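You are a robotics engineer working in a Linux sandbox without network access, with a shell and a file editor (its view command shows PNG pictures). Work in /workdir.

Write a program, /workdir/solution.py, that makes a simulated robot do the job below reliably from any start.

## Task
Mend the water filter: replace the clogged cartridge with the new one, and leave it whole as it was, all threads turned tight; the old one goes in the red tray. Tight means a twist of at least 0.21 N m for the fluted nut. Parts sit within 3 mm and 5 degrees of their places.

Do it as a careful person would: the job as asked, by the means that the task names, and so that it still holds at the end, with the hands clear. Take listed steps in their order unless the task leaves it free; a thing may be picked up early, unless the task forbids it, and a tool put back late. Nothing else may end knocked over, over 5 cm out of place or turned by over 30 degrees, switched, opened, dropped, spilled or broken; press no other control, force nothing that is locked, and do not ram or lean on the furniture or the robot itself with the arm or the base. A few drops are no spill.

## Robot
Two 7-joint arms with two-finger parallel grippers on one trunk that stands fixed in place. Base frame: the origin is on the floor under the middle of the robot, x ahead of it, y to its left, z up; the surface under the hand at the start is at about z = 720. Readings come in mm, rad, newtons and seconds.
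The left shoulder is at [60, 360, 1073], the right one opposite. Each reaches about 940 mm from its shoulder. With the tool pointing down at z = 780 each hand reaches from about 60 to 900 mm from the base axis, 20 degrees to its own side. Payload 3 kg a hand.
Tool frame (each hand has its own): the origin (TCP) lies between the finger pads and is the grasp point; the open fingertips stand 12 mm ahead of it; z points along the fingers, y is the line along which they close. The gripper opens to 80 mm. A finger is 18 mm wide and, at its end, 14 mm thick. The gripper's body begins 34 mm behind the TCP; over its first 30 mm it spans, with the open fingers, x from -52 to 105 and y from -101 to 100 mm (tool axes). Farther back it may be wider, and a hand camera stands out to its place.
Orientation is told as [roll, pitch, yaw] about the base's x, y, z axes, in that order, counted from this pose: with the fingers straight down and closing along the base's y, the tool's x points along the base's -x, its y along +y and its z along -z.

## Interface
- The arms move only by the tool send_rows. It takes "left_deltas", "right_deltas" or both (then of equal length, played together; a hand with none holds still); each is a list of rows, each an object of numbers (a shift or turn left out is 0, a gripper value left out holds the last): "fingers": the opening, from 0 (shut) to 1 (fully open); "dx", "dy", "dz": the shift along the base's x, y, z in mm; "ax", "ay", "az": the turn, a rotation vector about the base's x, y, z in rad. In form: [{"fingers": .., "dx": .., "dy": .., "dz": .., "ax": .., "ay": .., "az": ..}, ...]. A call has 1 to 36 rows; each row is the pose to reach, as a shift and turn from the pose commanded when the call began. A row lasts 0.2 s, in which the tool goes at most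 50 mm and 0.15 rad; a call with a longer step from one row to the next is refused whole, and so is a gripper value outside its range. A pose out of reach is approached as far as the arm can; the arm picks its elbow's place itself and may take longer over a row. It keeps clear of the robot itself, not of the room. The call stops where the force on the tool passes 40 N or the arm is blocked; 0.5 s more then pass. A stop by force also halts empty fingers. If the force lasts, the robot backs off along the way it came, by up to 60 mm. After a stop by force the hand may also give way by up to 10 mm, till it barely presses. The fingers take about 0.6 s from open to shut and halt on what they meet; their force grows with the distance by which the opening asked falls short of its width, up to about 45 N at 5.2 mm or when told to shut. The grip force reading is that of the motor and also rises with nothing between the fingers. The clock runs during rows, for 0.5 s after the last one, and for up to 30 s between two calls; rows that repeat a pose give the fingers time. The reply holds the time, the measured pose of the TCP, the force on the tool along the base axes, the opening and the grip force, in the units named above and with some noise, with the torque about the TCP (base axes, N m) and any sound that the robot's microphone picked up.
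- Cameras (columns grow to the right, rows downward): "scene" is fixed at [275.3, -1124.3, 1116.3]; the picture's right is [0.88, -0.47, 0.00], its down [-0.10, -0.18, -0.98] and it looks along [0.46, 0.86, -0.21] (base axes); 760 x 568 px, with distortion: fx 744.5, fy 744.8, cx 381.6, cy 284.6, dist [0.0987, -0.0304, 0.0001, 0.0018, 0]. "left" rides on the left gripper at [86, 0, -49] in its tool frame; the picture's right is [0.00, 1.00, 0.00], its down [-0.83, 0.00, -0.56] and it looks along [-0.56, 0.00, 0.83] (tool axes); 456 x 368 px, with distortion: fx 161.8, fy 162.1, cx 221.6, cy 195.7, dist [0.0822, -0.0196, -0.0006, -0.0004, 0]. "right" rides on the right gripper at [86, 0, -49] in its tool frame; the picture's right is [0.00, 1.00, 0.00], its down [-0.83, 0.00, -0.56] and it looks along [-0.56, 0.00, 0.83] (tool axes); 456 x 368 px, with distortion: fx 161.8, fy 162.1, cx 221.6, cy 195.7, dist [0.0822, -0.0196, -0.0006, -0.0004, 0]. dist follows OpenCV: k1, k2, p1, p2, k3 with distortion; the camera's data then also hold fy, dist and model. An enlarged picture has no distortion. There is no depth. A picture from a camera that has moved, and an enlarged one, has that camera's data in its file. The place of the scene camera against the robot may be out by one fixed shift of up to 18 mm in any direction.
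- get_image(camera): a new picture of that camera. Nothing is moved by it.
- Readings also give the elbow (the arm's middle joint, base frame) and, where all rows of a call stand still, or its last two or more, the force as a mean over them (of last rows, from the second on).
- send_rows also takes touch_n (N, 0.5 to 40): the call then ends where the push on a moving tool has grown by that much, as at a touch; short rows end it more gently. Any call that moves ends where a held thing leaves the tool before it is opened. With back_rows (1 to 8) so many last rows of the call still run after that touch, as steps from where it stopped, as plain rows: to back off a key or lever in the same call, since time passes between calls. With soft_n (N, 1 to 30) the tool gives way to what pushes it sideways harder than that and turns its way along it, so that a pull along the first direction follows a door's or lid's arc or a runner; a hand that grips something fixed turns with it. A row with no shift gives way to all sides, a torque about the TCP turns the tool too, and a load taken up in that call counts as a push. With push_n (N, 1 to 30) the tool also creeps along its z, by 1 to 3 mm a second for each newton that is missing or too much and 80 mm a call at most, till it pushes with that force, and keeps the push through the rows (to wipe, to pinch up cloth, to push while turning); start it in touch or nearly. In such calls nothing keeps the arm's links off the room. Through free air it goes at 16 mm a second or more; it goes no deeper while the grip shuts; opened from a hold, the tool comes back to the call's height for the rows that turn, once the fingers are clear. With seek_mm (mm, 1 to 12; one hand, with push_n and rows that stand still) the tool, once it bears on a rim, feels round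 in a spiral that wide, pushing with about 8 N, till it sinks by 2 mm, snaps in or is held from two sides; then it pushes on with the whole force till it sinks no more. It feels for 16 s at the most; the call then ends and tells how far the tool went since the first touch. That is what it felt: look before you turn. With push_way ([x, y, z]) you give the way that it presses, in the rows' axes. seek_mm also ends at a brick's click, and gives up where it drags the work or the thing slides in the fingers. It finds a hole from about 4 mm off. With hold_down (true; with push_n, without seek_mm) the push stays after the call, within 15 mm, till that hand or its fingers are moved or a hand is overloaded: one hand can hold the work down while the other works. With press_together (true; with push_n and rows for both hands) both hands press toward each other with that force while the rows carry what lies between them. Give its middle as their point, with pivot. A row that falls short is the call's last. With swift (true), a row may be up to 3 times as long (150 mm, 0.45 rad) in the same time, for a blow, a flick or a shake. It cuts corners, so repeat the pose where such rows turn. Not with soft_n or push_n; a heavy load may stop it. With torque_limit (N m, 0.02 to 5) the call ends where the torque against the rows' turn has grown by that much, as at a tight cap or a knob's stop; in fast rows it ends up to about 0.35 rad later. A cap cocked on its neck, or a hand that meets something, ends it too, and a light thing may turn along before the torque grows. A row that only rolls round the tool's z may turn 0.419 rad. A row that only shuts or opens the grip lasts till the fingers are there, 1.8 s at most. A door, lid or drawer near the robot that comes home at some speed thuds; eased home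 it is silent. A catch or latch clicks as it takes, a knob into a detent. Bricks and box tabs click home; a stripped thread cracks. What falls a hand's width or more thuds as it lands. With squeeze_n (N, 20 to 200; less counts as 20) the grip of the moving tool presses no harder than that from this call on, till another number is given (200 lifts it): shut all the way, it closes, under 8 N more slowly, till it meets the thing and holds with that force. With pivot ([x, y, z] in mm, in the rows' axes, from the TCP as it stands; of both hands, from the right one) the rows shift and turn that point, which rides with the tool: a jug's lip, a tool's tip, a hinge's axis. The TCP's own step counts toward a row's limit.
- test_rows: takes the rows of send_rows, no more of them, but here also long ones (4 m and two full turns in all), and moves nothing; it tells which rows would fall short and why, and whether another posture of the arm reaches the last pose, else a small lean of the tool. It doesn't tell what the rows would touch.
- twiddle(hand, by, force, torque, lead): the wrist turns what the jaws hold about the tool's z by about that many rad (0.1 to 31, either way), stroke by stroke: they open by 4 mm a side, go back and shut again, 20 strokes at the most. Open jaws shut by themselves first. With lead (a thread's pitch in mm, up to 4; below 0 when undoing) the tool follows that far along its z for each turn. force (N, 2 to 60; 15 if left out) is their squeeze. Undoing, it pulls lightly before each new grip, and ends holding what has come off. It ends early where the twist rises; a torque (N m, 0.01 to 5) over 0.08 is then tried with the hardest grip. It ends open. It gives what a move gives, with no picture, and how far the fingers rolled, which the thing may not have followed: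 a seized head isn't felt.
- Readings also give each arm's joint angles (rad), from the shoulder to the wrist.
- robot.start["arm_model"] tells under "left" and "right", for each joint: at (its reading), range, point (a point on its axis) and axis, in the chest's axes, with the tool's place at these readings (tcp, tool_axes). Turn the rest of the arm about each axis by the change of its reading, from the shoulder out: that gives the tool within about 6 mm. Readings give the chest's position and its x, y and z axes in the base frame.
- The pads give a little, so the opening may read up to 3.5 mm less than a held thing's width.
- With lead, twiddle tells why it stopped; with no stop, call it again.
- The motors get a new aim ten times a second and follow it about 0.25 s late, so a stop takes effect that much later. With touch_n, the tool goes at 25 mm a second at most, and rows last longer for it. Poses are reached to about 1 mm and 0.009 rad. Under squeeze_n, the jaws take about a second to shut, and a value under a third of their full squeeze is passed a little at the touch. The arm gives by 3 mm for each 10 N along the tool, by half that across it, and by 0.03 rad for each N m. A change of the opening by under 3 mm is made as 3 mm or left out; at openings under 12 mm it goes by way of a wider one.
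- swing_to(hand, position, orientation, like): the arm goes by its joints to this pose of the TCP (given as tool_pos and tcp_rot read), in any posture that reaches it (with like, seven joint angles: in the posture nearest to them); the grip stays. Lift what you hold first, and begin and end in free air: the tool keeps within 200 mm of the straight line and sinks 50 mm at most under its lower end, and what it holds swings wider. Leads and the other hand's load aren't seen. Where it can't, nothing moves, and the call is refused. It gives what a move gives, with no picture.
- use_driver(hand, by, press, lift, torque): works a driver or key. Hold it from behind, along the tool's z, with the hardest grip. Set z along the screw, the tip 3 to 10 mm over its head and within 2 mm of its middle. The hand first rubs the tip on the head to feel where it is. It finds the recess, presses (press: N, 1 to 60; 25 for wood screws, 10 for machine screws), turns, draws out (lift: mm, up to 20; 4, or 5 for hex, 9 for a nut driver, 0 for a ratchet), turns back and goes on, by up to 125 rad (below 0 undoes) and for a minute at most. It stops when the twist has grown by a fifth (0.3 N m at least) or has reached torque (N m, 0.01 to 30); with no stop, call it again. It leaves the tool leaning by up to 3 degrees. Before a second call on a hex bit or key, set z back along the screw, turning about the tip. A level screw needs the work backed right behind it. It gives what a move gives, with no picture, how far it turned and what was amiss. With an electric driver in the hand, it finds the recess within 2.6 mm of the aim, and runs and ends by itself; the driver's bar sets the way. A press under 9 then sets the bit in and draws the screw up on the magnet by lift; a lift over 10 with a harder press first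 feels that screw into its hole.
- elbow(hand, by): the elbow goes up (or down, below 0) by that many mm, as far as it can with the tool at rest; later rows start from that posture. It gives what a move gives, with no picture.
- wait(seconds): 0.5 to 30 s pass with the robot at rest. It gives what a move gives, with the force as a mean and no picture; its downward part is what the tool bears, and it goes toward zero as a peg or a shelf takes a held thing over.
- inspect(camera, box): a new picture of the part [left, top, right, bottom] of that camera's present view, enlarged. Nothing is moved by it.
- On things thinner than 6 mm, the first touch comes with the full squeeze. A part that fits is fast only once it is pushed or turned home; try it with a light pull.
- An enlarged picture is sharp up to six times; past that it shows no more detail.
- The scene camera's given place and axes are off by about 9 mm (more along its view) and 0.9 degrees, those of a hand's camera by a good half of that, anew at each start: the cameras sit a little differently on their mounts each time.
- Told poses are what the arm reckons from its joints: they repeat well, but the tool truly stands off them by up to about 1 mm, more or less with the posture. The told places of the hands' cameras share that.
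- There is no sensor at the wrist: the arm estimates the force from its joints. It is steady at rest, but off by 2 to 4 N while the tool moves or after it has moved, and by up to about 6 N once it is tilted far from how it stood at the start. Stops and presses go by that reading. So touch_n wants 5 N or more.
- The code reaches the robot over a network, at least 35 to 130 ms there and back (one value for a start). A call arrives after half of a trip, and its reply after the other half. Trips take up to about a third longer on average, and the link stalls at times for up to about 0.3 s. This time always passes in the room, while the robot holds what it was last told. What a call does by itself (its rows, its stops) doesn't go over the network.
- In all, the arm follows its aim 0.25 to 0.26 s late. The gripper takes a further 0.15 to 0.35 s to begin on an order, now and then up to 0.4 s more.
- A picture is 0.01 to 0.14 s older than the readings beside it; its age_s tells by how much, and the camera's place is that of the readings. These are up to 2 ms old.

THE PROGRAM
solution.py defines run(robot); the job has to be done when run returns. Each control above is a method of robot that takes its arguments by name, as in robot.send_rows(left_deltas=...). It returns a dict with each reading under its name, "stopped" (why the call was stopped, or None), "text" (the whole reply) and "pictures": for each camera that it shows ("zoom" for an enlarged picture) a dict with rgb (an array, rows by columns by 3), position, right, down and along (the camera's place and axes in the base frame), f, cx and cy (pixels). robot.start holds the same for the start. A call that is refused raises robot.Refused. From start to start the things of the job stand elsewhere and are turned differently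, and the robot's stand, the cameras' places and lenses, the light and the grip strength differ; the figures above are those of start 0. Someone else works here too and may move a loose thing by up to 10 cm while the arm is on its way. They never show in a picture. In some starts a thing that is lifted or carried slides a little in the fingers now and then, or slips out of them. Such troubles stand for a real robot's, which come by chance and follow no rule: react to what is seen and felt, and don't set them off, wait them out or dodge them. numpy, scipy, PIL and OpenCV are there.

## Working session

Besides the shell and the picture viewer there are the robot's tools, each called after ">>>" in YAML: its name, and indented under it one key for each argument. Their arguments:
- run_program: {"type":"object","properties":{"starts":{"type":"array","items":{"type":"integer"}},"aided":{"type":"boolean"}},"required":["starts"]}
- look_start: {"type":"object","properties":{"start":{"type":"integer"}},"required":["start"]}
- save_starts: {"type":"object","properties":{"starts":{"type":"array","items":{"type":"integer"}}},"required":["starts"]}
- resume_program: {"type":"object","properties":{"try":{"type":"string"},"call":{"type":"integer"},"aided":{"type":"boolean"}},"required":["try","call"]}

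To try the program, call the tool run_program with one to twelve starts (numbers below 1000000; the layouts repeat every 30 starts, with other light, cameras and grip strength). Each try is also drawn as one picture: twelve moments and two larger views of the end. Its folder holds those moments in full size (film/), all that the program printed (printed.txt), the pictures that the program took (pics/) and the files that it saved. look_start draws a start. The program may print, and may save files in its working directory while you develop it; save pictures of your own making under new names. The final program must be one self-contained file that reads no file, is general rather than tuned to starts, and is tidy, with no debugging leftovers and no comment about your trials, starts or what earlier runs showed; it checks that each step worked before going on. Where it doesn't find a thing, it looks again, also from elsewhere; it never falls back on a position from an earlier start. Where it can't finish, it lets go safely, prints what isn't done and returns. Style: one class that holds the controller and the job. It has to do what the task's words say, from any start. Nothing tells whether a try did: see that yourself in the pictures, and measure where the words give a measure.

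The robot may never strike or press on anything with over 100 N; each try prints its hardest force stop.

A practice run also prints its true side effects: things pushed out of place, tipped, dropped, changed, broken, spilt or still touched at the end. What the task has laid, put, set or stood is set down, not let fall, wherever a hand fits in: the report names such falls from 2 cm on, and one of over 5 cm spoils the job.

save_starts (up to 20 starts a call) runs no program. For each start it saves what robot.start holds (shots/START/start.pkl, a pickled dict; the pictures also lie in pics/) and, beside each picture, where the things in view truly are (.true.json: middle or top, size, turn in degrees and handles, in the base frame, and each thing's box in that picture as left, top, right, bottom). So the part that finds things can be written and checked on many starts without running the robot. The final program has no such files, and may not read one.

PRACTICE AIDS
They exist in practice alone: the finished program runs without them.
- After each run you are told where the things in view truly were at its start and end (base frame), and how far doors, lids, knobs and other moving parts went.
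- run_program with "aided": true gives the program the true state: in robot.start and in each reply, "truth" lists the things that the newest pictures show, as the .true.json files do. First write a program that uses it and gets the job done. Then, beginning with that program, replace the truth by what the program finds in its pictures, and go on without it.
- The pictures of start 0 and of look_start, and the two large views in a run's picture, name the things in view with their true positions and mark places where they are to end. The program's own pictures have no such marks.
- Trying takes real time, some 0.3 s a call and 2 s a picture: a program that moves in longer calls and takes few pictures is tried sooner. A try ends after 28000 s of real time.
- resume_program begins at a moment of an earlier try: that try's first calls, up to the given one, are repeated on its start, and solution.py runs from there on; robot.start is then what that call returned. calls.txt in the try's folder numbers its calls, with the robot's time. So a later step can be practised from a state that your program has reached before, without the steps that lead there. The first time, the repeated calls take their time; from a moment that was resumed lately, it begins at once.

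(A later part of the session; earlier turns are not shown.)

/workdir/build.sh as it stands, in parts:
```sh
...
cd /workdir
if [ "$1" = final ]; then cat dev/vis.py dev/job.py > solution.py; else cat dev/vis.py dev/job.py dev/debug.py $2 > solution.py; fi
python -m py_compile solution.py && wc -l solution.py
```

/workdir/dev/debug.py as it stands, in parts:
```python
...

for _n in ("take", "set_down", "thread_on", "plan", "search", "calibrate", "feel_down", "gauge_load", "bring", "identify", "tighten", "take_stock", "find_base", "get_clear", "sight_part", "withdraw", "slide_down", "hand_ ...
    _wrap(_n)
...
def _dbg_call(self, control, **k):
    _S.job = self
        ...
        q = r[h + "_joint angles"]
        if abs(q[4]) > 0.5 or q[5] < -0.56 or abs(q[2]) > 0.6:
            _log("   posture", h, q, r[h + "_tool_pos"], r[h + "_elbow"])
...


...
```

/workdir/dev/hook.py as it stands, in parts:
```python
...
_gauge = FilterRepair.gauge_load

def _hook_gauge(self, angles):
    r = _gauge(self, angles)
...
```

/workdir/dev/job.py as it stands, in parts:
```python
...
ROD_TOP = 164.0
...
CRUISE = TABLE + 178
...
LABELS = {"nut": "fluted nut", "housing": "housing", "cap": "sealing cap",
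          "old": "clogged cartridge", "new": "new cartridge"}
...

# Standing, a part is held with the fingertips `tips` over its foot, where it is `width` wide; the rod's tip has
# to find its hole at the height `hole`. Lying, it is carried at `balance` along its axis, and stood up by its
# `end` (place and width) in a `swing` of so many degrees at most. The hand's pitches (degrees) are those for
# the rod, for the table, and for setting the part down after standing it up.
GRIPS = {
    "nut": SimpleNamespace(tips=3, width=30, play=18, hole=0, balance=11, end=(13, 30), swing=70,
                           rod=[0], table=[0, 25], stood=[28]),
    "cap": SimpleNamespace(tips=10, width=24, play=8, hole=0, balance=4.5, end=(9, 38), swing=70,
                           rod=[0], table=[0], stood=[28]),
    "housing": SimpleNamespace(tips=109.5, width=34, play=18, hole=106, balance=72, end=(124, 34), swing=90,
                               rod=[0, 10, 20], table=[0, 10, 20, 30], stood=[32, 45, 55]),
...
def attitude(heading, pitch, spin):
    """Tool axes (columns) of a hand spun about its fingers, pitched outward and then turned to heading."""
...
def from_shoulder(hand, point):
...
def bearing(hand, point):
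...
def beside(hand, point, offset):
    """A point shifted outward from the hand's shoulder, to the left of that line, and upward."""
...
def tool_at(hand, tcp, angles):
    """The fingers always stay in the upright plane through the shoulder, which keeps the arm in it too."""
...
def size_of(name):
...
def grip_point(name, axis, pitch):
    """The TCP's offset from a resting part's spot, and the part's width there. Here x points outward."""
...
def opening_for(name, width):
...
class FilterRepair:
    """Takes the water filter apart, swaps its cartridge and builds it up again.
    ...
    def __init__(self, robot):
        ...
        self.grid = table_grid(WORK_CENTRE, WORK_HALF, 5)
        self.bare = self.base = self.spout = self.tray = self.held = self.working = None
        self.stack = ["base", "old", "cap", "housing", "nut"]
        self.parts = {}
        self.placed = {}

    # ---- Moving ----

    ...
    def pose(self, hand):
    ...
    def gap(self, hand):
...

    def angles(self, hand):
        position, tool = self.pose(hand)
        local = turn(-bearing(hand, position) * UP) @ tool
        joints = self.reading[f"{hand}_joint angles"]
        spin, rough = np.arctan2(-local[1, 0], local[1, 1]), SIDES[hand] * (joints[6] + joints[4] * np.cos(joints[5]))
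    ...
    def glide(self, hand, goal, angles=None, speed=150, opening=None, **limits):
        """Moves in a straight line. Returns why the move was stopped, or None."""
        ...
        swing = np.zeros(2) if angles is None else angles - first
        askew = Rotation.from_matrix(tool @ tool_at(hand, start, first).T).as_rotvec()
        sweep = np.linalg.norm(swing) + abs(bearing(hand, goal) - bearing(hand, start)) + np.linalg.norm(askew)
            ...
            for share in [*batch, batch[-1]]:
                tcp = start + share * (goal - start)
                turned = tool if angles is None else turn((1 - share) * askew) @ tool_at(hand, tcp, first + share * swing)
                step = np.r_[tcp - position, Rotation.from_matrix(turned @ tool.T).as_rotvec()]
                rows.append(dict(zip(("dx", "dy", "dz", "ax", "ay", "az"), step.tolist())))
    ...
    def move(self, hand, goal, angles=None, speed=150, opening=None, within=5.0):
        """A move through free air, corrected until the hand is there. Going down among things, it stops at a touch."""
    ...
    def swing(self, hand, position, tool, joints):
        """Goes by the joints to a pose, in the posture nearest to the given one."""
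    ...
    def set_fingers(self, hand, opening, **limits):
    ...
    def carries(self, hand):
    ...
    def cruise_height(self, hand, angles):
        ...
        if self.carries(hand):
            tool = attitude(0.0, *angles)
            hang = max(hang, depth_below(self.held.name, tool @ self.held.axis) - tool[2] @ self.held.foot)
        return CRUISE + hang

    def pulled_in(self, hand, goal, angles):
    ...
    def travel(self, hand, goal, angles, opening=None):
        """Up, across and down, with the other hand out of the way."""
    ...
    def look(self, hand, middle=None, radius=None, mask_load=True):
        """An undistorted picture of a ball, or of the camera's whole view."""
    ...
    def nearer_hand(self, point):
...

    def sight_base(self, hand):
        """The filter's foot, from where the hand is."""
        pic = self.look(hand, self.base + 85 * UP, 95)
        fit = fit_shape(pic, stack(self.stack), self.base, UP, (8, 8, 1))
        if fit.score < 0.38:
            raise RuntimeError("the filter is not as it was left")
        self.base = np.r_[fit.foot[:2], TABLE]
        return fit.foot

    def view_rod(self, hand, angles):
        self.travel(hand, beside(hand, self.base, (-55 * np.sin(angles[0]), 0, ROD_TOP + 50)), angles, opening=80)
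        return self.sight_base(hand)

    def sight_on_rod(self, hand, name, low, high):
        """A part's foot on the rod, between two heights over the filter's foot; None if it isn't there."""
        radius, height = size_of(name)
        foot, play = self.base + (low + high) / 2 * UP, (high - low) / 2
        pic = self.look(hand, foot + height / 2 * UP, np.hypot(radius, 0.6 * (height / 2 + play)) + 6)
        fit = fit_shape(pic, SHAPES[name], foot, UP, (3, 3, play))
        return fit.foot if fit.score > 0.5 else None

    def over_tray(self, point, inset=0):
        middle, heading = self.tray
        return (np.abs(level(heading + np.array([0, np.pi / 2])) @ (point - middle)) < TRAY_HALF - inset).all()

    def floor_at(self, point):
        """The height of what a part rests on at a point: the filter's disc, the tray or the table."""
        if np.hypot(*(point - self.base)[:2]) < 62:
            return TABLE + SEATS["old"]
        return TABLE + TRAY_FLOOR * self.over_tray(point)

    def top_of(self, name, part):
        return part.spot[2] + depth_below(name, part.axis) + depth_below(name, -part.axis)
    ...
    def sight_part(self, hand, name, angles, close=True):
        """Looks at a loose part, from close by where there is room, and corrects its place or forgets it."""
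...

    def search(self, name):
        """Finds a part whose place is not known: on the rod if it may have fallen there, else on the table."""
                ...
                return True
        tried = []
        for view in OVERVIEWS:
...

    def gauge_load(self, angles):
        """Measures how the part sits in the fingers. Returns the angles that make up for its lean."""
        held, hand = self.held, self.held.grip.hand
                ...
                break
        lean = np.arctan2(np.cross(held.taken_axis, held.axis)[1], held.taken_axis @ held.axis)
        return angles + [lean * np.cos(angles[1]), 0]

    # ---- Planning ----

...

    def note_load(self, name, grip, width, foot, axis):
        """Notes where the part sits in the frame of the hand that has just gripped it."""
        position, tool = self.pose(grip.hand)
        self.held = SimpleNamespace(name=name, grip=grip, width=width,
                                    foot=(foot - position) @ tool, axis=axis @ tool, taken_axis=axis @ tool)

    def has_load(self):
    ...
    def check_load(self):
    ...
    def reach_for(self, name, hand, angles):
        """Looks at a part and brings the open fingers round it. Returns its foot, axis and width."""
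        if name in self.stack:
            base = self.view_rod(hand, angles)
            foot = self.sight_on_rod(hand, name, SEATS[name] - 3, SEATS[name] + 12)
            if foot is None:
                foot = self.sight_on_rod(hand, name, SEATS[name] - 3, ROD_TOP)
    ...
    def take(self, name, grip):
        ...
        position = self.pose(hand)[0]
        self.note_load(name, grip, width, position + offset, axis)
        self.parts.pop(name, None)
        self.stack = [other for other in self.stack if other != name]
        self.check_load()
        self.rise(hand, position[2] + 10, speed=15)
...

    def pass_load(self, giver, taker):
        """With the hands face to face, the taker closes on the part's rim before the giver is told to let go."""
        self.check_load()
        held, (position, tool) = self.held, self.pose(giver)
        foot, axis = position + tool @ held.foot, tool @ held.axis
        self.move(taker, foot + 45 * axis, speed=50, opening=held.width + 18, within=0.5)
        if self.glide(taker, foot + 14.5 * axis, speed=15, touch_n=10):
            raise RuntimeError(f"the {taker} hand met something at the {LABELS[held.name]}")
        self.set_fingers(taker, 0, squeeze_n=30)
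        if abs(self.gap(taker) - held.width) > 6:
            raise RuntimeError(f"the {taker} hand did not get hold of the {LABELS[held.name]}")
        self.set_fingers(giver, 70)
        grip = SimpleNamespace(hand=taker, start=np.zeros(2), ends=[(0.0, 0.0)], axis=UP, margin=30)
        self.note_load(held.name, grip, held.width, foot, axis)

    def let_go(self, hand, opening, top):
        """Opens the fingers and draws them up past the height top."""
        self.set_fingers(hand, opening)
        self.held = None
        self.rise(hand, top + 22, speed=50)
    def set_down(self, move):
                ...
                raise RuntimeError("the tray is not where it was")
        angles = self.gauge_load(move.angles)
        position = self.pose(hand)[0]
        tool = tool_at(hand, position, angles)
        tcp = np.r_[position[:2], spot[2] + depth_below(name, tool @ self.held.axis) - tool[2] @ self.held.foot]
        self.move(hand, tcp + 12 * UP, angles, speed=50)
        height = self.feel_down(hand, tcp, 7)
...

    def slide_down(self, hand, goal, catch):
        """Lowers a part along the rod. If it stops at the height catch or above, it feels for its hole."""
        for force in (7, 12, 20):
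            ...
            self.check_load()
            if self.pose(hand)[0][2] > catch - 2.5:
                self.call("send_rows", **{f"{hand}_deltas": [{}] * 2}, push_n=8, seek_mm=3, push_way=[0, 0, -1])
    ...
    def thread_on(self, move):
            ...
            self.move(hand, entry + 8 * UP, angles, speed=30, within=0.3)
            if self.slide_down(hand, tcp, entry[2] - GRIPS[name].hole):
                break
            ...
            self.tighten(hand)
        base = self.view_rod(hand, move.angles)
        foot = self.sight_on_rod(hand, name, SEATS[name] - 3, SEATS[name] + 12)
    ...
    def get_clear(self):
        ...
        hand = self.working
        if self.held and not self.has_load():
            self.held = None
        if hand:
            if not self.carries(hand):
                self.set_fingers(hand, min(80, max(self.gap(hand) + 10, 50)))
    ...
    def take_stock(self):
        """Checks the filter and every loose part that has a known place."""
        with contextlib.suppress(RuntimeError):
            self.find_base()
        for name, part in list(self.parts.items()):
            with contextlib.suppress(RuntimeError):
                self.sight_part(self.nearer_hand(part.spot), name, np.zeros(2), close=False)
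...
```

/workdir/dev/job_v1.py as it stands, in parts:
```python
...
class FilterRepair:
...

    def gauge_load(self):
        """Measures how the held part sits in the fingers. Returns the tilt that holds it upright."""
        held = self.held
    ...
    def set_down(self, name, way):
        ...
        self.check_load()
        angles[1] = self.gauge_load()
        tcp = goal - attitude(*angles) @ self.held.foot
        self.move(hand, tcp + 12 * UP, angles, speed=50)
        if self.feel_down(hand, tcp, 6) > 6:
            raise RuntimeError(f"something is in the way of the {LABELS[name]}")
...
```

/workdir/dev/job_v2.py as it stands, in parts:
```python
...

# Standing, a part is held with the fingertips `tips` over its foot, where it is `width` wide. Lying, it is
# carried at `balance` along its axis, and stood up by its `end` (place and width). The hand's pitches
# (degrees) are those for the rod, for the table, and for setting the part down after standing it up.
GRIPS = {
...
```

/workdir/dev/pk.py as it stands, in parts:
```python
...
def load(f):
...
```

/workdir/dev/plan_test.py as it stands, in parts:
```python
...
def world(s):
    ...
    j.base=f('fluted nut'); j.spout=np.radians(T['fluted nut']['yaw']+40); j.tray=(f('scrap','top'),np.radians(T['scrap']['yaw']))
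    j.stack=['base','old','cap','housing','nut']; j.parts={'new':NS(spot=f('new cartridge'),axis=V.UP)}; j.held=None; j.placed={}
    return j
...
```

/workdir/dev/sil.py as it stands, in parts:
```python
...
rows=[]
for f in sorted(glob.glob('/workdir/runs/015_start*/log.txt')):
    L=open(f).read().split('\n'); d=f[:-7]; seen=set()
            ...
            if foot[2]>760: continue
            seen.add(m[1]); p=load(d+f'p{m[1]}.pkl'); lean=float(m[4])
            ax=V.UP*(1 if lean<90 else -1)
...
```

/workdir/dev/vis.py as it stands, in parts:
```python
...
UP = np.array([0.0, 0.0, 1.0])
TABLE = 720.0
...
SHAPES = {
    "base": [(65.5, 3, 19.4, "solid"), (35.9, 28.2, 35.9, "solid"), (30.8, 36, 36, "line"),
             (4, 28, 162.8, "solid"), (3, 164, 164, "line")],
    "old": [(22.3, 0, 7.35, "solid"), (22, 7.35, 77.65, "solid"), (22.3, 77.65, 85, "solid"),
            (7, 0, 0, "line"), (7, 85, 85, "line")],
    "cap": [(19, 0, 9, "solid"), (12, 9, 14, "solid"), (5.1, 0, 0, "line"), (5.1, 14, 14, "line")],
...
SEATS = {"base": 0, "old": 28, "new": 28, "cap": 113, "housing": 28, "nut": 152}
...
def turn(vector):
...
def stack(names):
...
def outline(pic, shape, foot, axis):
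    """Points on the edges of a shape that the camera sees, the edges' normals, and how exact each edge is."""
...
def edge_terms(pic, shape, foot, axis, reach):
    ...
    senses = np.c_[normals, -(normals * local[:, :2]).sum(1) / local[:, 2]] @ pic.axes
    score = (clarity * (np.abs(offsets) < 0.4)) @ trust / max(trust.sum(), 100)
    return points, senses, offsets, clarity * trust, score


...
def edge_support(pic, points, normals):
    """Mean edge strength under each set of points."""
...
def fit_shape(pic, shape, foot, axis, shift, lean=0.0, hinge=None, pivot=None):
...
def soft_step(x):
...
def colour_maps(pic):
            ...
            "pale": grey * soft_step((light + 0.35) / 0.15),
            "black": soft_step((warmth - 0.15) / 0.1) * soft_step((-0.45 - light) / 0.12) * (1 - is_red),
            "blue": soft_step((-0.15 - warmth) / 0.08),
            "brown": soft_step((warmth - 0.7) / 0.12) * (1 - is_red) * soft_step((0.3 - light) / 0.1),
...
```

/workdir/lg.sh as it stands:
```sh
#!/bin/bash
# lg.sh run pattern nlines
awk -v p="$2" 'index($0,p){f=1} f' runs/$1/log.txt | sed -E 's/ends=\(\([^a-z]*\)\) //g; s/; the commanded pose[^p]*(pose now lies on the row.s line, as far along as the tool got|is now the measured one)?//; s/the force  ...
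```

```bash
cd /workdir; ./lg.sh 015_start23 "FORCED" 32 170; ./lg.sh 015_start3 "thread_on ({name=housing" 32 200; cd dev; python show.py /tmp/a.png $(cd ../runs/015_start23; ls p09[0-9].pkl p14[0-9].pkl | head -6 | sed -E 's/p0*([0-9]+).pkl/015_start23:\1/')
```

```text
[335s #84]    FORCED DROP ('housing', 'off') (2, 0.2) [687.8, -16.4, 1021.3] 0.0
[335s #84] !! set_down a move of the right hand failed (the held thing left the tool)
[335s #84] get_clear ()
[337s #85] take_stock ()
[337s #85] find_base ()
[343s #88]    truth sealing cap [717.0, 69.0, 840.0] 0 -105.0
[343s #88]    truth clear filter housing [714.0, 66.0, 845.0] 8 -104.0
[343s #88]    truth clogged cartridge [717.0, 70.0, 790.0] 0 -105.0
[412s #127] !! find_base the filter was not found
[412s #127] sight_part (left,new,[0.00 0.00])
[419s #131]    fit p131 new foot [739.4 216.6 722.0] d [-0.25 -0.03 0.53] lean 0.0 score 0.87
[419s #131] sight_part (left,nut,[0.00 0.00])
[423s #134]    fit p134 nut foot [586.7 19.6 719.3] d [1.01 -0.47 0.16] lean 0.0 score 0.80
[423s #134] bring (housing,table)
[423s #134] search (housing)
[425s #136]    fit p136 housing foot [714.7 69.8 748.3] d [-2.84 0.01 -66.2] lean 0.0 score 0.25
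[431s #141] identify (housing,[833.6 290.3 745.0])
[437s #144] identify (housing,[811.9 -56.2 745.0])
[444s #147]    truth leaflet [1195.0, -210.0, 853.0] 0 -82.0
[459s #153] identify (housing,[789.6 194.7 745.0])
[466s #156] identify (housing,[764.0 26.7 745.0])
[474s #163] identify (housing,[872.8 -168.4 745.0])
[478s #165] !! bring the housing was not found
[478s #165] get_clear ()
[479s #166] take_stock ()
[479s #166] find_base ()
[554s #208] !! find_base the filter was not found
[554s #208] sight_part (left,new,[0.00 0.00])
[561s #212]    fit p212 new foot [739.3 216.7 721.4] d [-0.14 0.17 -0.59] lean 0.0 score 0.86
[561s #212] sight_part (left,nut,[0.00 0.00])
[564s #215]    fit p215 nut foot [586.5 19.5 719.3] d [-0.19 -0.10 -0.04] lean 0.0 score 0.81
[564s #215] bring (housing,table)
[615s #245] thread_on ({name=housing site=rod spot=[753.0 -41.0 748.0] angles=[0.00 -0.00] merit=160.00 margin=30.00})
[620s #248]    truth clear filter housing [717.0, 14.0, 961.0] 1 -39.0
[620s #248]    fit p248 stack foot [753.4 -40.9 719.0] d [0.36 0.10 -1.03] lean 0.0 score 0.69
[620s #249]    fit p249 housing foot [715.5 13.8 898.4] d [-0.39 0.16 0.04] lean 0.6 score 0.80
[620s #249] gauge_load ([0.00 -0.00]) -> [0.00 0.00] {name=housing width=34 foot=[0.94 0.60 122.1] axis=[-0.00 -0.01 -1.00] 
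[634s #255]    send_rows {'touch_n': 7} STOP row 15 (right hand): TOUCHpos [755.7, -40.4, 902.2] F [-1.7, -1.3, -0.6] T [0.22, -0.1, 0.01] gap 31.2 []
[638s #256]    send_rows {'push_n': 8, 'seek_mm': 3, 'push_way': [0, 0, -1]} STOP row 2 (right hand): it sank and bears again, or is held from two sidespos [754.2, -40.6, 876.2] F [-2.0, -0.9, -1.3] T
[638s #256]    text ['the right tool went since the first touch: [-1.6, 0.1, -26.2]']
[640s #257]    send_rows {'touch_n': 12} STOP row 4 (right hand): TOUCHpos [754.2, -40.5, 876.2] F [-1.9, -0.9, -1.8] T [0.04, -0.26, 0.02] gap 31.2 []
[642s #258]    send_rows {'touch_n': 20} STOP row 5 (right hand): TOUCHpos [754.1, -40.4, 876.3] F [-2.0, -0.7, -1.2] T [0.02, -0.27, 0.02] gap 31.2 []
[642s #258] slide_down (right,[756.1 -41.4 869.1],899.08) -> False 
[650s #263]    truth new cartridge [753.0, -40.0, 790.0] 0 82.0
[650s #263]    truth sealing cap [753.0, -41.0, 840.0] 0 -42.0
[650s #263]    truth clear filter housing [716.0, 13.0, 961.0] 2 -38.0
[650s #263]    fit p263 stack foot [753.3 -41.4 718.6] d [-0.12 -0.44 -1.40] lean 0.0 score 0.59
[650s #264]    fit p264 housing foot [715.3 13.7 899.0] d [0.88 -0.23 0.77] lean 0.7 score 0.71
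[650s #264] gauge_load ([0.00 -0.00]) -> [0.01 0.00] {name=housing width=34 foot=[1.78 0.96 121.3] axis=[-0.01 -0.01 -1.00] 
[665s #270]    send_rows {'touch_n': 7} STOP row 15 (right hand): TOUCHpos [755.6, -41.4, 902.7] F [-2.1, 2.1, -1.7] T [0.1, -0.19, 0.11] gap 31.2 []
[668s #271]    send_rows {'push_n': 8, 'seek_mm': 3, 'push_way': [0, 0, -1]} STOP row 2 (right hand): it sank and bears again, or is held from two sidespos [754.0, -40.4, 876.1] F [-2.4, 0.0, 1.0] T [
[668s #271]    text ['the right tool went since the first touch: [-1.5, 0.6, -26.1]']
[670s #272]    send_rows {'touch_n': 12} STOP row 4 (right hand): TOUCHpos [754.0, -40.3, 876.1] F [-2.0, 0.2, 1.1] T [0.12, -0.24, 0.03] gap 31.2 []
[672s #273]    send_rows {'touch_n': 20} STOP row 6 (right hand): TOUCHpos [753.9, -40.2, 876.1] F [-1.1, 0.3, 1.4] T [0.13, -0.12, 0.0] gap 31.2 []
[672s #273] slide_down (right,[756.2 -42.2 868.0],897.96) -> False 
[681s #278]    truth new cartridge [753.0, -41.0, 790.0] 0 83.0
[681s #278]    truth clear filter housing [716.0, 13.0, 960.0] 2 -38.0
[681s #278]    fit p278 stack foot [753.2 -41.5 718.6] d [-0.06 -0.14 -1.45] lean 0.0 score 0.58
[681s #279]    fit p279 housing foot [716.3 14.4 897.9] d [1.85 -0.50 -0.27] lean 0.7 score 0.70
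[681s #279] gauge_load ([0.00 -0.00]) -> [0.01 0.00] {name=housing width=34 foot=[1.92 0.61 121.6] axis=[-0.01 -0.01 -1.00] 
[695s #285]    send_rows {'touch_n': 7} STOP row 14 (right hand): TOUCHpos [754.7, -41.4, 905.0] F [-3.5, 2.6, 1.1] T [0.04, -0.03, 0.2] gap 31.2 []
[699s #286]    send_rows {'push_n': 8, 'seek_mm': 3, 'push_way': [0, 0, -1]} STOP row 2 (right hand): it sank and bears again, or is held from two sidespos [753.8, -41.0, 872.5] F [-3.6, 0.0, -1.5] T 
[699s #286]    text ['the right tool went since the first touch: [-1.0, 0.0, -32.7]']
[700s #287]    send_rows {'touch_n': 12} STOP row 4 (right hand): TOUCHpos [753.9, -40.8, 872.5] F [-3.3, -0.7, -1.8] T [0.12, -0.39, 0.13] gap 31.2 []
```

View /tmp/a.png

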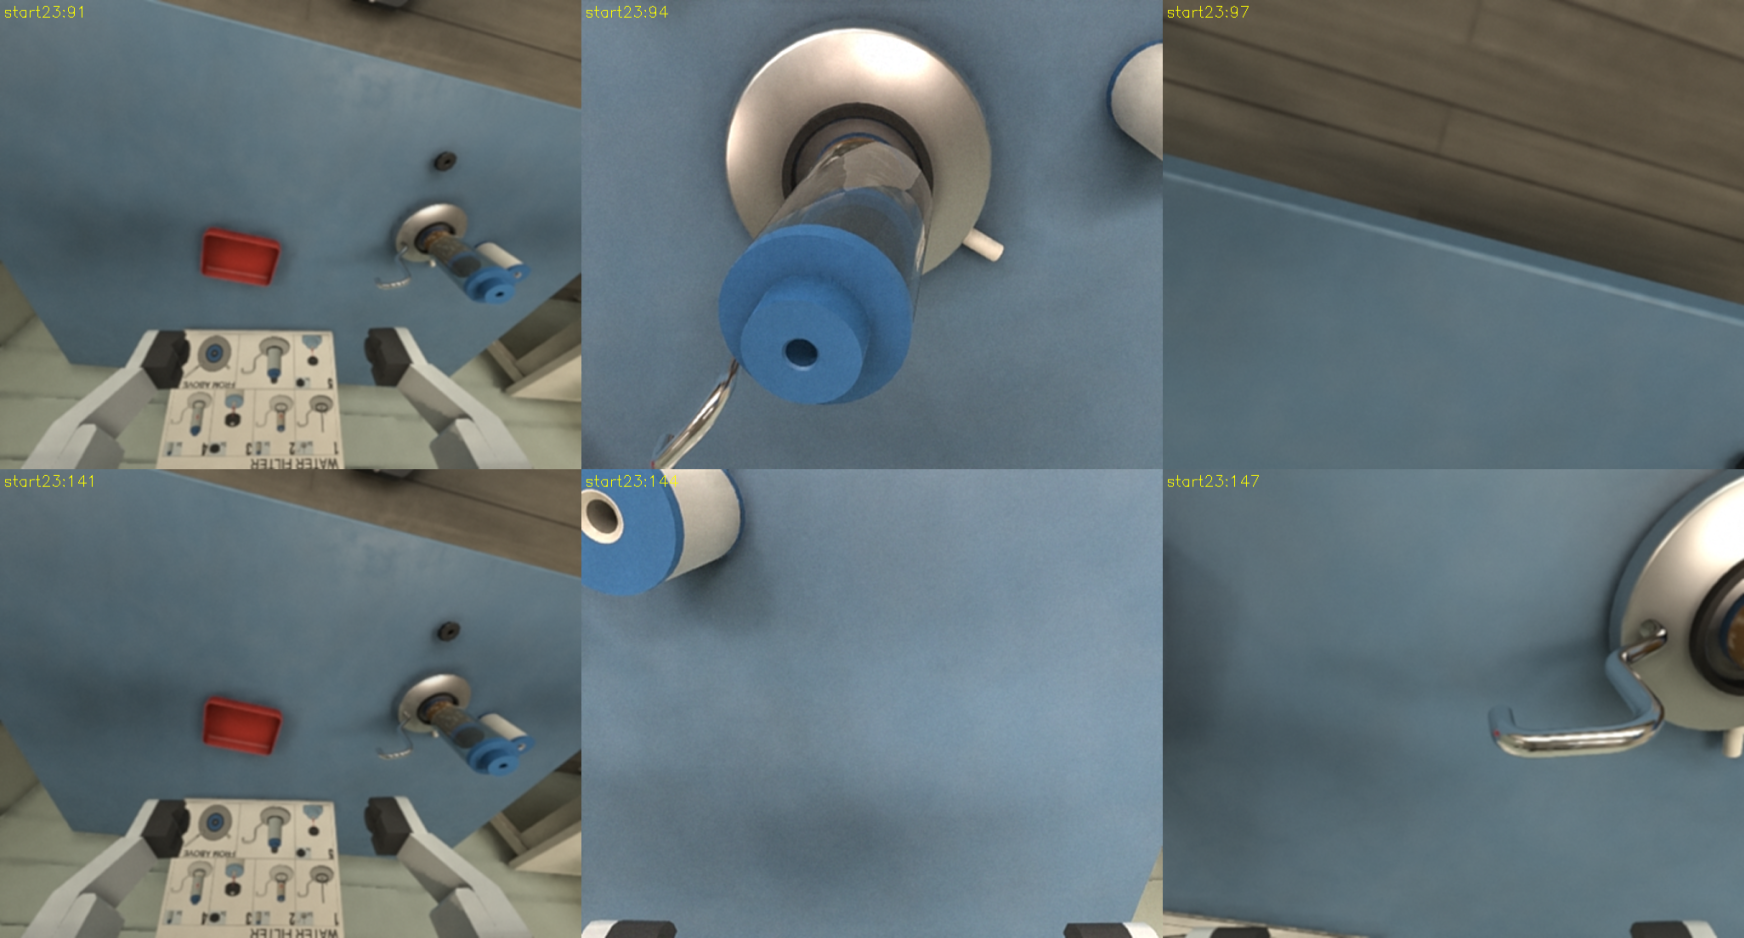

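```bash
cd /workdir/dev; cat > t6.py <<'E'
from pk import *
import re
for n in (136,217):
  try: p=load(f'/workdir/runs/015_start23/p{n}.pkl')
  except Exception as e: print(e); continue
  base=np.array([717,69.7,720.])
  shape=[r for r in V.SHAPES['housing'] if r[3]!='clear']
  t=time.time()
  f=V.fit_shape(p,shape,base+94*V.UP,V.UP,(10,10,70))
  print(f.foot+124*f.axis,f.score,time.time()-t)
  f=V.fit_shape(p,shape,f.foot,V.UP,(4,4,4),0.15,None,f.foot+124*V.UP)
  print(f.foot+124*f.axis,f.foot+62*f.axis,np.degrees(np.arccos(f.axis[2])),f.score,time.time()-t)
  for sh in (V.SHAPES['base'][:1],V.SHAPES['base'][:3],V.stack(['base','old','cap'])):
    f=V.fit_shape(p,sh,base,V.UP,(8,8,1)); print(f.foot,f.score)
import collections
S=collections.defaultdict(list)
for f in sorted(glob.glob('/workdir/runs/015_start*/log.txt')):
    d=f[:-7]; seen=set()
    for l in open(f):
        m=re.search(r'fit p(\d+) (housing|new|stack) foot \[([^\]]*)\].*lean ([\d.]+) score ([\d.]+)',l)
        if m and float(m[5])>(.38 if m[2]=='stack' else .5) and float(m[4])<1 and m[1] not in seen and len(seen)<25:
            seen.add(m[1]); foot=np.array(m[3].split(),float); p=load(d+f'p{m[1]}.pkl')
            best=0
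            for sh in ([V.SHAPES[m[2]]] if m[2]!='stack' else [V.stack(['base','old','cap','housing','nut'][:k]) for k in range(1,6)]):
                pts,nr,tr=V.outline(p,sh,foot,V.UP); best=max(best,V.edge_support(p,pts,nr))
            S[m[2]].append((round(float(best),2),float(m[5]),d[-8:]+m[1]))
for k,v in S.items(): print(k,len(v),sorted(v)[:5],np.median([x[0] for x in v]))
E
python t6.py
```

```text
[711.   59.9 908.2] 0.38138020130249256 0.16454839706420898
[710.3  58.4 907.7] [714.9  65.  846.2] 7.507543440572924 0.7783348588897778 0.2594594955444336
[717.5  68.8 720.5] 0.6295353234294923
[717.4  68.7 720.6] 0.5109849552772626
[717.4  68.8 720.5] 0.4019908396331551
[711.4  59.7 908.1] 0.3716218522705209 0.11036348342895508
[710.5  58.3 907.8] [715.2  65.1 846.4] 7.636486814077871 0.7665579514191173 0.20406746864318848
[717.8  68.8 720.7] 0.6330364672260151
[717.6  68.7 721. ] 0.5047016977629764
[717.6  68.7 721. ] 0.4133254645156792
new 110 [(0.74, 0.9, 'start20/162'), (0.77, 0.94, 'start25/247'), (0.78, 0.9, 'start20/207'), (0.78, 0.91, '_start3/165'), (0.78, 0.92, '_start4/114')] 0.86
stack 81 [(0.66, 0.52, '_start4/225'), (0.67, 0.71, 'start16/073'), (0.68, 0.61, 'start20/161'), (0.68, 0.64, 'start20/072'), (0.68, 0.67, '_start4/113')] 0.74
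housing 71 [(0.39, 0.71, '_start3/264'), (0.48, 0.73, 'start21/123'), (0.48, 0.8, '_start3/249'), (0.5, 0.74, '_start4/265'), (0.51, 0.7, 'start16/084')] 0.68
```

```bash
cd /workdir/dev; python - <<'E'
v=open('vis.py').read()
def repv(a,b):
    global v
    assert v.count(a)==1,a
    v=v.replace(a,b)
repv('''    score = (clarity * (np.abs(offsets) < 0.4)) @ trust / max(trust.sum(), 100)
''','''    score = (clarity * (np.abs(offsets) < 0.4)) @ trust / max(trust.sum(), 100)
    score *= min(edge_support(pic, points, normals) / 0.3, 1)
''')
repv('''            "black": soft_step((warmth - 0.15) / 0.1) * soft_step((-0.45 - light) / 0.12) * (1 - is_red),
''','''            "black": (soft_step((warmth - 0.15) / 0.1) * soft_step((-0.45 - light) / 0.12)
                      * soft_step((0.32 - red + green) / 0.06)),
''')
open('vis.py','w').write(v)

s=open('job.py').read()
def rep(a,b,n=1):
    global s
    assert s.count(a)==n,(s.count(a),a)
    s=s.replace(a,b)
# hole no longer needed
rep('''where it is `width` wide; the rod's tip has
# to find its hole at the height `hole`. Lying, it is carried at `balance` along its axis, and stood up by its
# `end` (place and width) in a `swing` of so many degrees at most. The hand's pitches (degrees) are those for
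# the rod, for the table, and for setting the part down after standing it up.''','''where it is `width` wide. Lying, it is
# carried at `balance` along its axis, and stood up by its `end` (place and width) in a `swing` of so many degrees
# at most. The hand's pitches (degrees) are those for the rod, for the table, and for the end of that swing.''')
s=s.replace("hole=0, ","").replace("hole=106, ","")
rep("        self.placed = {}\n","        self.placed = {}\n        self.above_rod = 0.0\n")

# trim
rep('''    def angles(self, hand):
        position, tool = self.pose(hand)
        local = turn(-bearing(hand, position) * UP) @ tool
''','''    def trim(self, hand):
        """The turn of the hand, in its own frame, that makes up for the lean of its load in the fingers."""
        return turn(np.cross(self.held.axis, self.held.planned_axis)) if self.carries(hand) else np.eye(3)

    def tool_for(self, hand, tcp, angles):
        return tool_at(hand, tcp, angles) @ self.trim(hand)

    def angles(self, hand):
        position, tool = self.pose(hand)
        local = turn(-bearing(hand, position) * UP) @ tool @ self.trim(hand).T
''')
rep("Rotation.from_matrix(tool @ tool_at(hand, start, first).T)","Rotation.from_matrix(tool @ self.tool_for(hand, start, first).T)")
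rep('''                tcp = start + share * (goal - start)
                turned = tool if angles is None else turn((1 - share) * askew) @ tool_at(hand, tcp, first + share * swing)
''','''                tcp, turned = start + share * (goal - start), tool
                if angles is not None:
                    turned = turn((1 - share) * askew) @ self.tool_for(hand, tcp, first + share * swing)
''')
rep('''            tool = attitude(0.0, *angles)
''','''            tool = attitude(0.0, *angles) @ self.trim(hand)
''')
rep("        return CRUISE + hang\n","        return CRUISE + self.above_rod + hang\n")
rep('''    def gauge_load(self, angles):
        """Measures how the part sits in the fingers. Returns the angles that make up for its lean."""''','''    def gauge_load(self):
        """Measures how the part sits in the fingers."""''')
rep('''                break
        lean = np.arctan2(np.cross(held.taken_axis, held.axis)[1], held.taken_axis @ held.axis)
        return angles + [lean * np.cos(angles[1]), 0]
''','''                return
''')
rep('''        self.held = SimpleNamespace(name=name, grip=grip, width=width,
                                    foot=(foot - position) @ tool, axis=axis @ tool, taken_axis=axis @ tool)
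''','''        self.held = SimpleNamespace(name=name, grip=grip, width=width, foot=(foot - position) @ tool,
                                    axis=axis @ tool, planned_axis=planned_axis)
''')
rep("def note_load(self, name, grip, width, foot, axis):","def note_load(self, name, grip, width, foot, axis, planned_axis):")
rep("self.note_load(name, grip, width, position + offset, axis)","self.note_load(name, grip, width, position + offset, axis, axis @ tool_at(hand, position, grip.start))")
rep('''        angles = self.gauge_load(move.angles)
        position = self.pose(hand)[0]
        tool = tool_at(hand, position, angles)
''','''        self.gauge_load()
        position = self.pose(hand)[0]
        tool = self.tool_for(hand, position, move.angles)
''')
rep("self.move(hand, tcp + 12 * UP, angles, speed=50)","self.move(hand, tcp + 12 * UP, move.angles, speed=50)")
rep('''            angles = self.gauge_load(move.angles)
            tcp = base + seat * UP - tool_at(hand, base, angles) @ self.held.foot
''','''            self.gauge_load()
            tcp = base + seat * UP - self.tool_for(hand, base, angles) @ self.held.foot
''')
rep("base = self.view_rod(hand, move.angles)","base = self.view_rod(hand, angles)")

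# seek
rep('''    def slide_down(self, hand, goal, catch):
        """Lowers a part along the rod. If it stops at the height catch or above, it feels for its hole."""''',
'''    def slide_down(self, hand, goal):
        """Lowers a part along the rod; where it catches, it feels for the way on. Returns whether it got there."""''')
rep("if self.pose(hand)[0][2] > catch - 2.5:","if self.pose(hand)[0][2] > goal[2] + 2:")
rep("if self.slide_down(hand, tcp, entry[2] - GRIPS[name].hole):","if self.slide_down(hand, tcp):")

# handover with the usual grip
a=s.index('    def pass_load('); b=s.index('    def let_go(')
s=s[:a]+'''    def pass_load(self, giver, taker):
        """With the hands face to face, the taker closes on the part before the giver lets go."""
        self.check_load()
        (position, tool), name = self.pose(giver), self.held.name
        foot, axis = position + tool @ self.held.foot, tool @ self.held.axis
        offset, width = grip_point(name, UP, 0.0)
        goal = foot + offset[2] * axis
        self.move(taker, goal + 25 * axis, speed=50, opening=opening_for(name, width), within=0.5)
        self.glide(taker, goal - 4 * (name == "cap") * axis, speed=10, touch_n=6)
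        if (self.pose(taker)[0] - goal) @ axis > 2:
            raise RuntimeError(f"the {taker} hand met something at the {LABELS[name]}")
        self.set_fingers(taker, 0, squeeze_n=30)
        if abs(self.gap(taker) - width) > 6:
            raise RuntimeError(f"the {taker} hand did not get hold of the {LABELS[name]}")
        self.set_fingers(giver, 70)
        grip = SimpleNamespace(hand=taker, start=np.zeros(2), ends=[(0.0, 0.0)], axis=UP, margin=30)
        self.note_load(name, grip, width, foot, axis, -UP)

'''+s[b:]

# rod sights
a=s.index('    def sight_base('); b=s.index('    def over_tray(')
s=s[:a]+'''    def sight_base(self, hand):
        """The filter's foot, from where the hand is: by all that should be on it, or else by its disc alone."""
        pic = self.look(hand, self.base + 85 * UP, 95)
        for shape in (stack(self.stack), SHAPES["base"][:2]):
            fit = fit_shape(pic, shape, self.base, UP, (8, 8, 1))
            if fit.score > 0.42:
                self.base = np.r_[fit.foot[:2], TABLE]
                return fit.foot
        raise RuntimeError("the filter is not as it was left")

    def view_rod(self, hand, angles):
        over = (-55 * np.sin(angles[0]), 0, ROD_TOP + self.above_rod + 50)
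        self.travel(hand, beside(hand, self.base, over), angles, opening=80)
        return self.sight_base(hand)

    def sight_on_seat(self, hand, name):
        """A part's foot if it is on its seat on the rod or a little above, else None."""
        (radius, height), foot = size_of(name), self.base + (SEATS[name] + 4.5) * UP
        pic = self.look(hand, foot + height / 2 * UP, np.hypot(radius, 0.3 * height + 4.5) + 6)
        fit = fit_shape(pic, SHAPES[name], foot, UP, (3, 3, 7.5))
        return fit.foot if fit.score > 0.5 else None

    def sight_on_rod(self, hand, name):
        """The point straight under a part's top, at its foot's level, however it hangs on the rod; else None."""
        (radius, height), play = size_of(name), (ROD_TOP - SEATS[name]) / 2 + 2
        foot, shape = self.base + (ROD_TOP - play) * UP, [ring for ring in SHAPES[name] if ring[3] != "clear"]
        pic = self.look(hand, foot + height / 2 * UP, np.hypot(radius, 0.6 * (height / 2 + play)) + 6)
        foot = fit_shape(pic, shape, foot, UP, (10, 10, play)).foot
        fit = fit_shape(pic, shape, foot, UP, (4, 4, 4), 0.15, pivot=foot + height * UP)
        return fit.foot + height * (fit.axis - UP) if fit.score > 0.55 else None

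'''+s[b:]
a=s.index('    def search(self'); b=s.index('        tried = []')
s=s[:a]+'''    def search_rod(self):
        """Looks from high up whether a lost part has fallen onto the rod, and how far it stands above the tip."""
        known, self.above_rod = self.stack + list(self.parts), ABOVE_ROD
        hand, tops = self.nearer_hand(self.base), [0.0]
        for name in ON_ROD[len(self.stack)]:
            if name not in known and not self.held:
                self.travel(hand, beside(hand, self.base, (-40, 0, ROD_TOP + 135)), np.zeros(2), opening=80)
                foot = self.sight_on_rod(hand, name)
                if foot is not None:
                    self.stack.append(name)
                    tops.append(foot[2] + size_of(name)[1] - TABLE - ROD_TOP)
        self.above_rod = max(tops)

    def search_table(self, name):
        """Looks for a part from one overview after the other. Returns whether it was found."""
'''+s[b:]
open('job.py','w').write(s)
E
grep -n "sight_on_rod\|self.search(" job.py
```

```text
424:    def sight_on_rod(self, hand, name):
491:                foot = self.sight_on_rod(hand, name)
721:            foot = self.sight_on_rod(hand, name, SEATS[name] - 3, SEATS[name] + 12)
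723:                foot = self.sight_on_rod(hand, name, SEATS[name] - 3, ROD_TOP)
897:        foot = self.sight_on_rod(hand, name, SEATS[name] - 3, SEATS[name] + 12)
929:            if not self.search(other) and other == name:
```

```bash
cd /workdir/dev; python - <<'E'
s=open('job.py').read()
def rep(a,b,n=1):
    global s
    assert s.count(a)==n,(s.count(a),a)
    s=s.replace(a,b)
a=s.index('    def search_rod('); b=s.index('    def search_table(')
s=s[:a]+'''    def search_rod(self, name):
        """Looks from high up whether a lost part has fallen onto the rod, and how far it stands above the tip."""
        hand = self.nearer_hand(self.base)
        self.travel(hand, beside(hand, self.base, (-40, 0, ROD_TOP + 135)), np.zeros(2), opening=80)
        foot, self.above_rod = self.sight_on_rod(hand, name), 0.0
        if foot is not None:
            self.stack.append(name)
            self.above_rod = max(foot[2] + size_of(name)[1] - TABLE - ROD_TOP, 0.0)

'''+s[b:]
rep('''            foot = self.sight_on_rod(hand, name, SEATS[name] - 3, SEATS[name] + 12)
            if foot is None:
                foot = self.sight_on_rod(hand, name, SEATS[name] - 3, ROD_TOP)
            if foot is None:
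                self.stack.remove(name)
''','''            foot = self.sight_on_seat(hand, name)
            if foot is None:
                foot = self.sight_on_rod(hand, name)
            if foot is None:
                self.stack.remove(name)
                self.lost = name
''')
rep("        foot = self.sight_on_rod(hand, name, SEATS[name] - 3, SEATS[name] + 12)\n","        foot = self.sight_on_seat(hand, name)\n")
rep("self.search(other)","self.search_table(other)")
rep("self.held = self.working = None","self.held = self.lost = self.working = None")
rep('''        if self.held and not self.has_load():
            self.held = None
''','''        if self.held and not self.has_load():
            self.lost, self.held = self.held.name, None
            self.above_rod = min(size_of(self.lost)[1], 85)
''')
rep('''        """Checks the filter and every loose part that has a known place."""
''','''        """Checks the filter and every loose part that has a known place."""
        if self.lost:
            self.search_rod(self.lost)
            self.lost = None
''')
rep('''            with contextlib.suppress(RuntimeError):
                self.sight_part(self.nearer_hand(part.spot), name, np.zeros(2), close=False)
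''','''            hand = self.nearer_hand(part.spot)
            if np.hypot(*from_shoulder(hand, part.spot)[:2]) < 880:
                with contextlib.suppress(RuntimeError):
                    self.sight_part(hand, name, np.zeros(2), close=False)
''')
rep('''        self.stack = [other for other in self.stack if other != name]
''','''        if name in self.stack:
            self.stack.remove(name)
            self.above_rod = 0.0
''')
open('job.py','w').write(s)
d=open('debug.py').read()
d=d.replace('"search", ','"search_rod", "search_table", ')
d=d.replace('if abs(q[4]) > 0.5 or','if abs(abs(q[4]) - 1.7) > 0.25 and abs(q[4]) > 0.5 or')
open('debug.py','w').write(d)
h=open('hook.py').read()
h=h[:h.index('def _hook_gauge')]+'''def _hook_gauge(self):
    _gauge(self)
    bias = _BIAS.get(_START)
    if bias and self.placed.get("old") == "tray":
        self.held.foot = self.held.foot + np.array([bias[0], bias[1], 0]) @ self.pose(self.held.grip.hand)[1]


FilterRepair.gauge_load = _hook_gauge
'''
open('hook.py','w').write(h)
p=open('plan_test.py').read()
p=p.replace("j.placed={}","j.placed={}; j.above_rod=0")
open('plan_test.py','w').write(p)
E
cd ..; sed -i 's/taken_axis=\.\*/planned_axis=.*/' lg.sh; ./lg.sh 015_start21 "FORCED" 3 200; grep -n "nut foot.*lean 1[78]\|truth fluted\|hand_over\|pass_load\|gauge_load.*name=nut" runs/015_start21/log.txt | cut -c1-220
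```

```text
[277s #63]    FORCED DROP ('nut', 'off') (1, 0.4) [687.5, -27.7, 913.3] 0.0
[277s #63] !! set_down a move of the right hand failed (the held thing left the tool)
[277s #63] get_clear ()
5:[0s #1]    truth fluted nut [715.0, 0.0, 880.0] 0 -54.0
43:[287s #68]    truth fluted nut [732.0, -96.0, 728.0] 180 -146.0
51:[322s #90]    fit p090 nut foot [734.4 -95.3 733.2] d [1.51 0.71 -3.77] lean 180.0 score 0.91
81:[335s #93]    fit p093 nut foot [732.9 -93.5 734.3] d [-1.52 1.75 1.08] lean 180.0 score 0.82
90:[355s #103]    truth fluted nut [613.0, -101.0, 777.0] 180 157.0
91:[355s #103]    fit p103 nut foot [614.4 -100.5 784.8] d [-1.24 -0.92 2.08] lean 179.1 score 0.87
92:[355s #103] gauge_load ([0.00 -0.00]) -> [0.01 0.00] {name=nut grip={hand=right start=[0.00 1.05] axis=[0.00 0.00 -1.00] margin=7.19} width=29.60 foot=[1.20 -0.69 -2.99] axis=[0.02 -0.01 1.00] taken_axis=[0.00 -0.00 1
96:[363s #109]    fit p109 nut foot [615.1 -100.1 735.3] d [0.74 0.48 -1.76] lean 180.0 score 0.82
171:[584s #229]    fit p229 nut foot [615.3 -100.3 733.3] d [0.23 -0.25 -2.01] lean 180.0 score 0.88
224:[706s #301]    fit p301 nut foot [616.2 -100.0 734.6] d [0.83 0.32 1.27] lean 180.0 score 0.82
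226:[718s #307] hand_over ({name=nut grip={hand=right start=[0.00 -0.00] axis=[0.00 0.00 -1.00] margin=30.00} site=hand margin=30.00 merit=80.00})
229:[728s #311] pass_load (right,left)
245:[759s #325]    truth fluted nut [676.0, -52.0, 902.0] 0 -75.0
249:[759s #326] gauge_load ([0.00 0.00]) -> [0.00 0.00] {name=nut grip={hand=left start=[0.00 0.00] axis=[0.00 0.00 1.00] margin=30} width=29.60 foot=[-0.65 0.35 16.7] axis=[0.00 -0.00 -1.00] taken_axis=[0.00 -0.00 -1.00
252:[769s #334]    truth fluted nut [715.0, 0.0, 888.0] 0 -70.0
261:[945s #347]    truth fluted nut [715.0, 0.0, 880.0] 0 -80.0
265:[966s #360]    truth fluted nut [715.0, 0.0, 880.0] 0 -92.0
269:[989s #373]    truth fluted nut [715.0, 0.0, 880.0] 0 -98.0
```

```bash
cd /workdir/dev; python show.py /tmp/a.png 015_start21:90 015_start21:109 015_start21:103 015_start21:f93 015_start21:f109 015_start21:f103; grep -m3 "truth" ../runs/015_start21/log.txt >/dev/null; python - <<'E'
import json
for t in json.load(open('/workdir/shots/0/pics/000_scene.true.json'))['things']:
    if 'nut' in t['name']: print(t)
E
```

```text
{'name': 'fluted nut', 'centre': [742.0, 68.0, 880.0], 'size': [30.0, 30.0, 17.0], 'yaw': -88.0, 'tilt': 0, 'foot_top_z': [872.0, 889.0], 'box': [281, 270, 299, 281]}
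```

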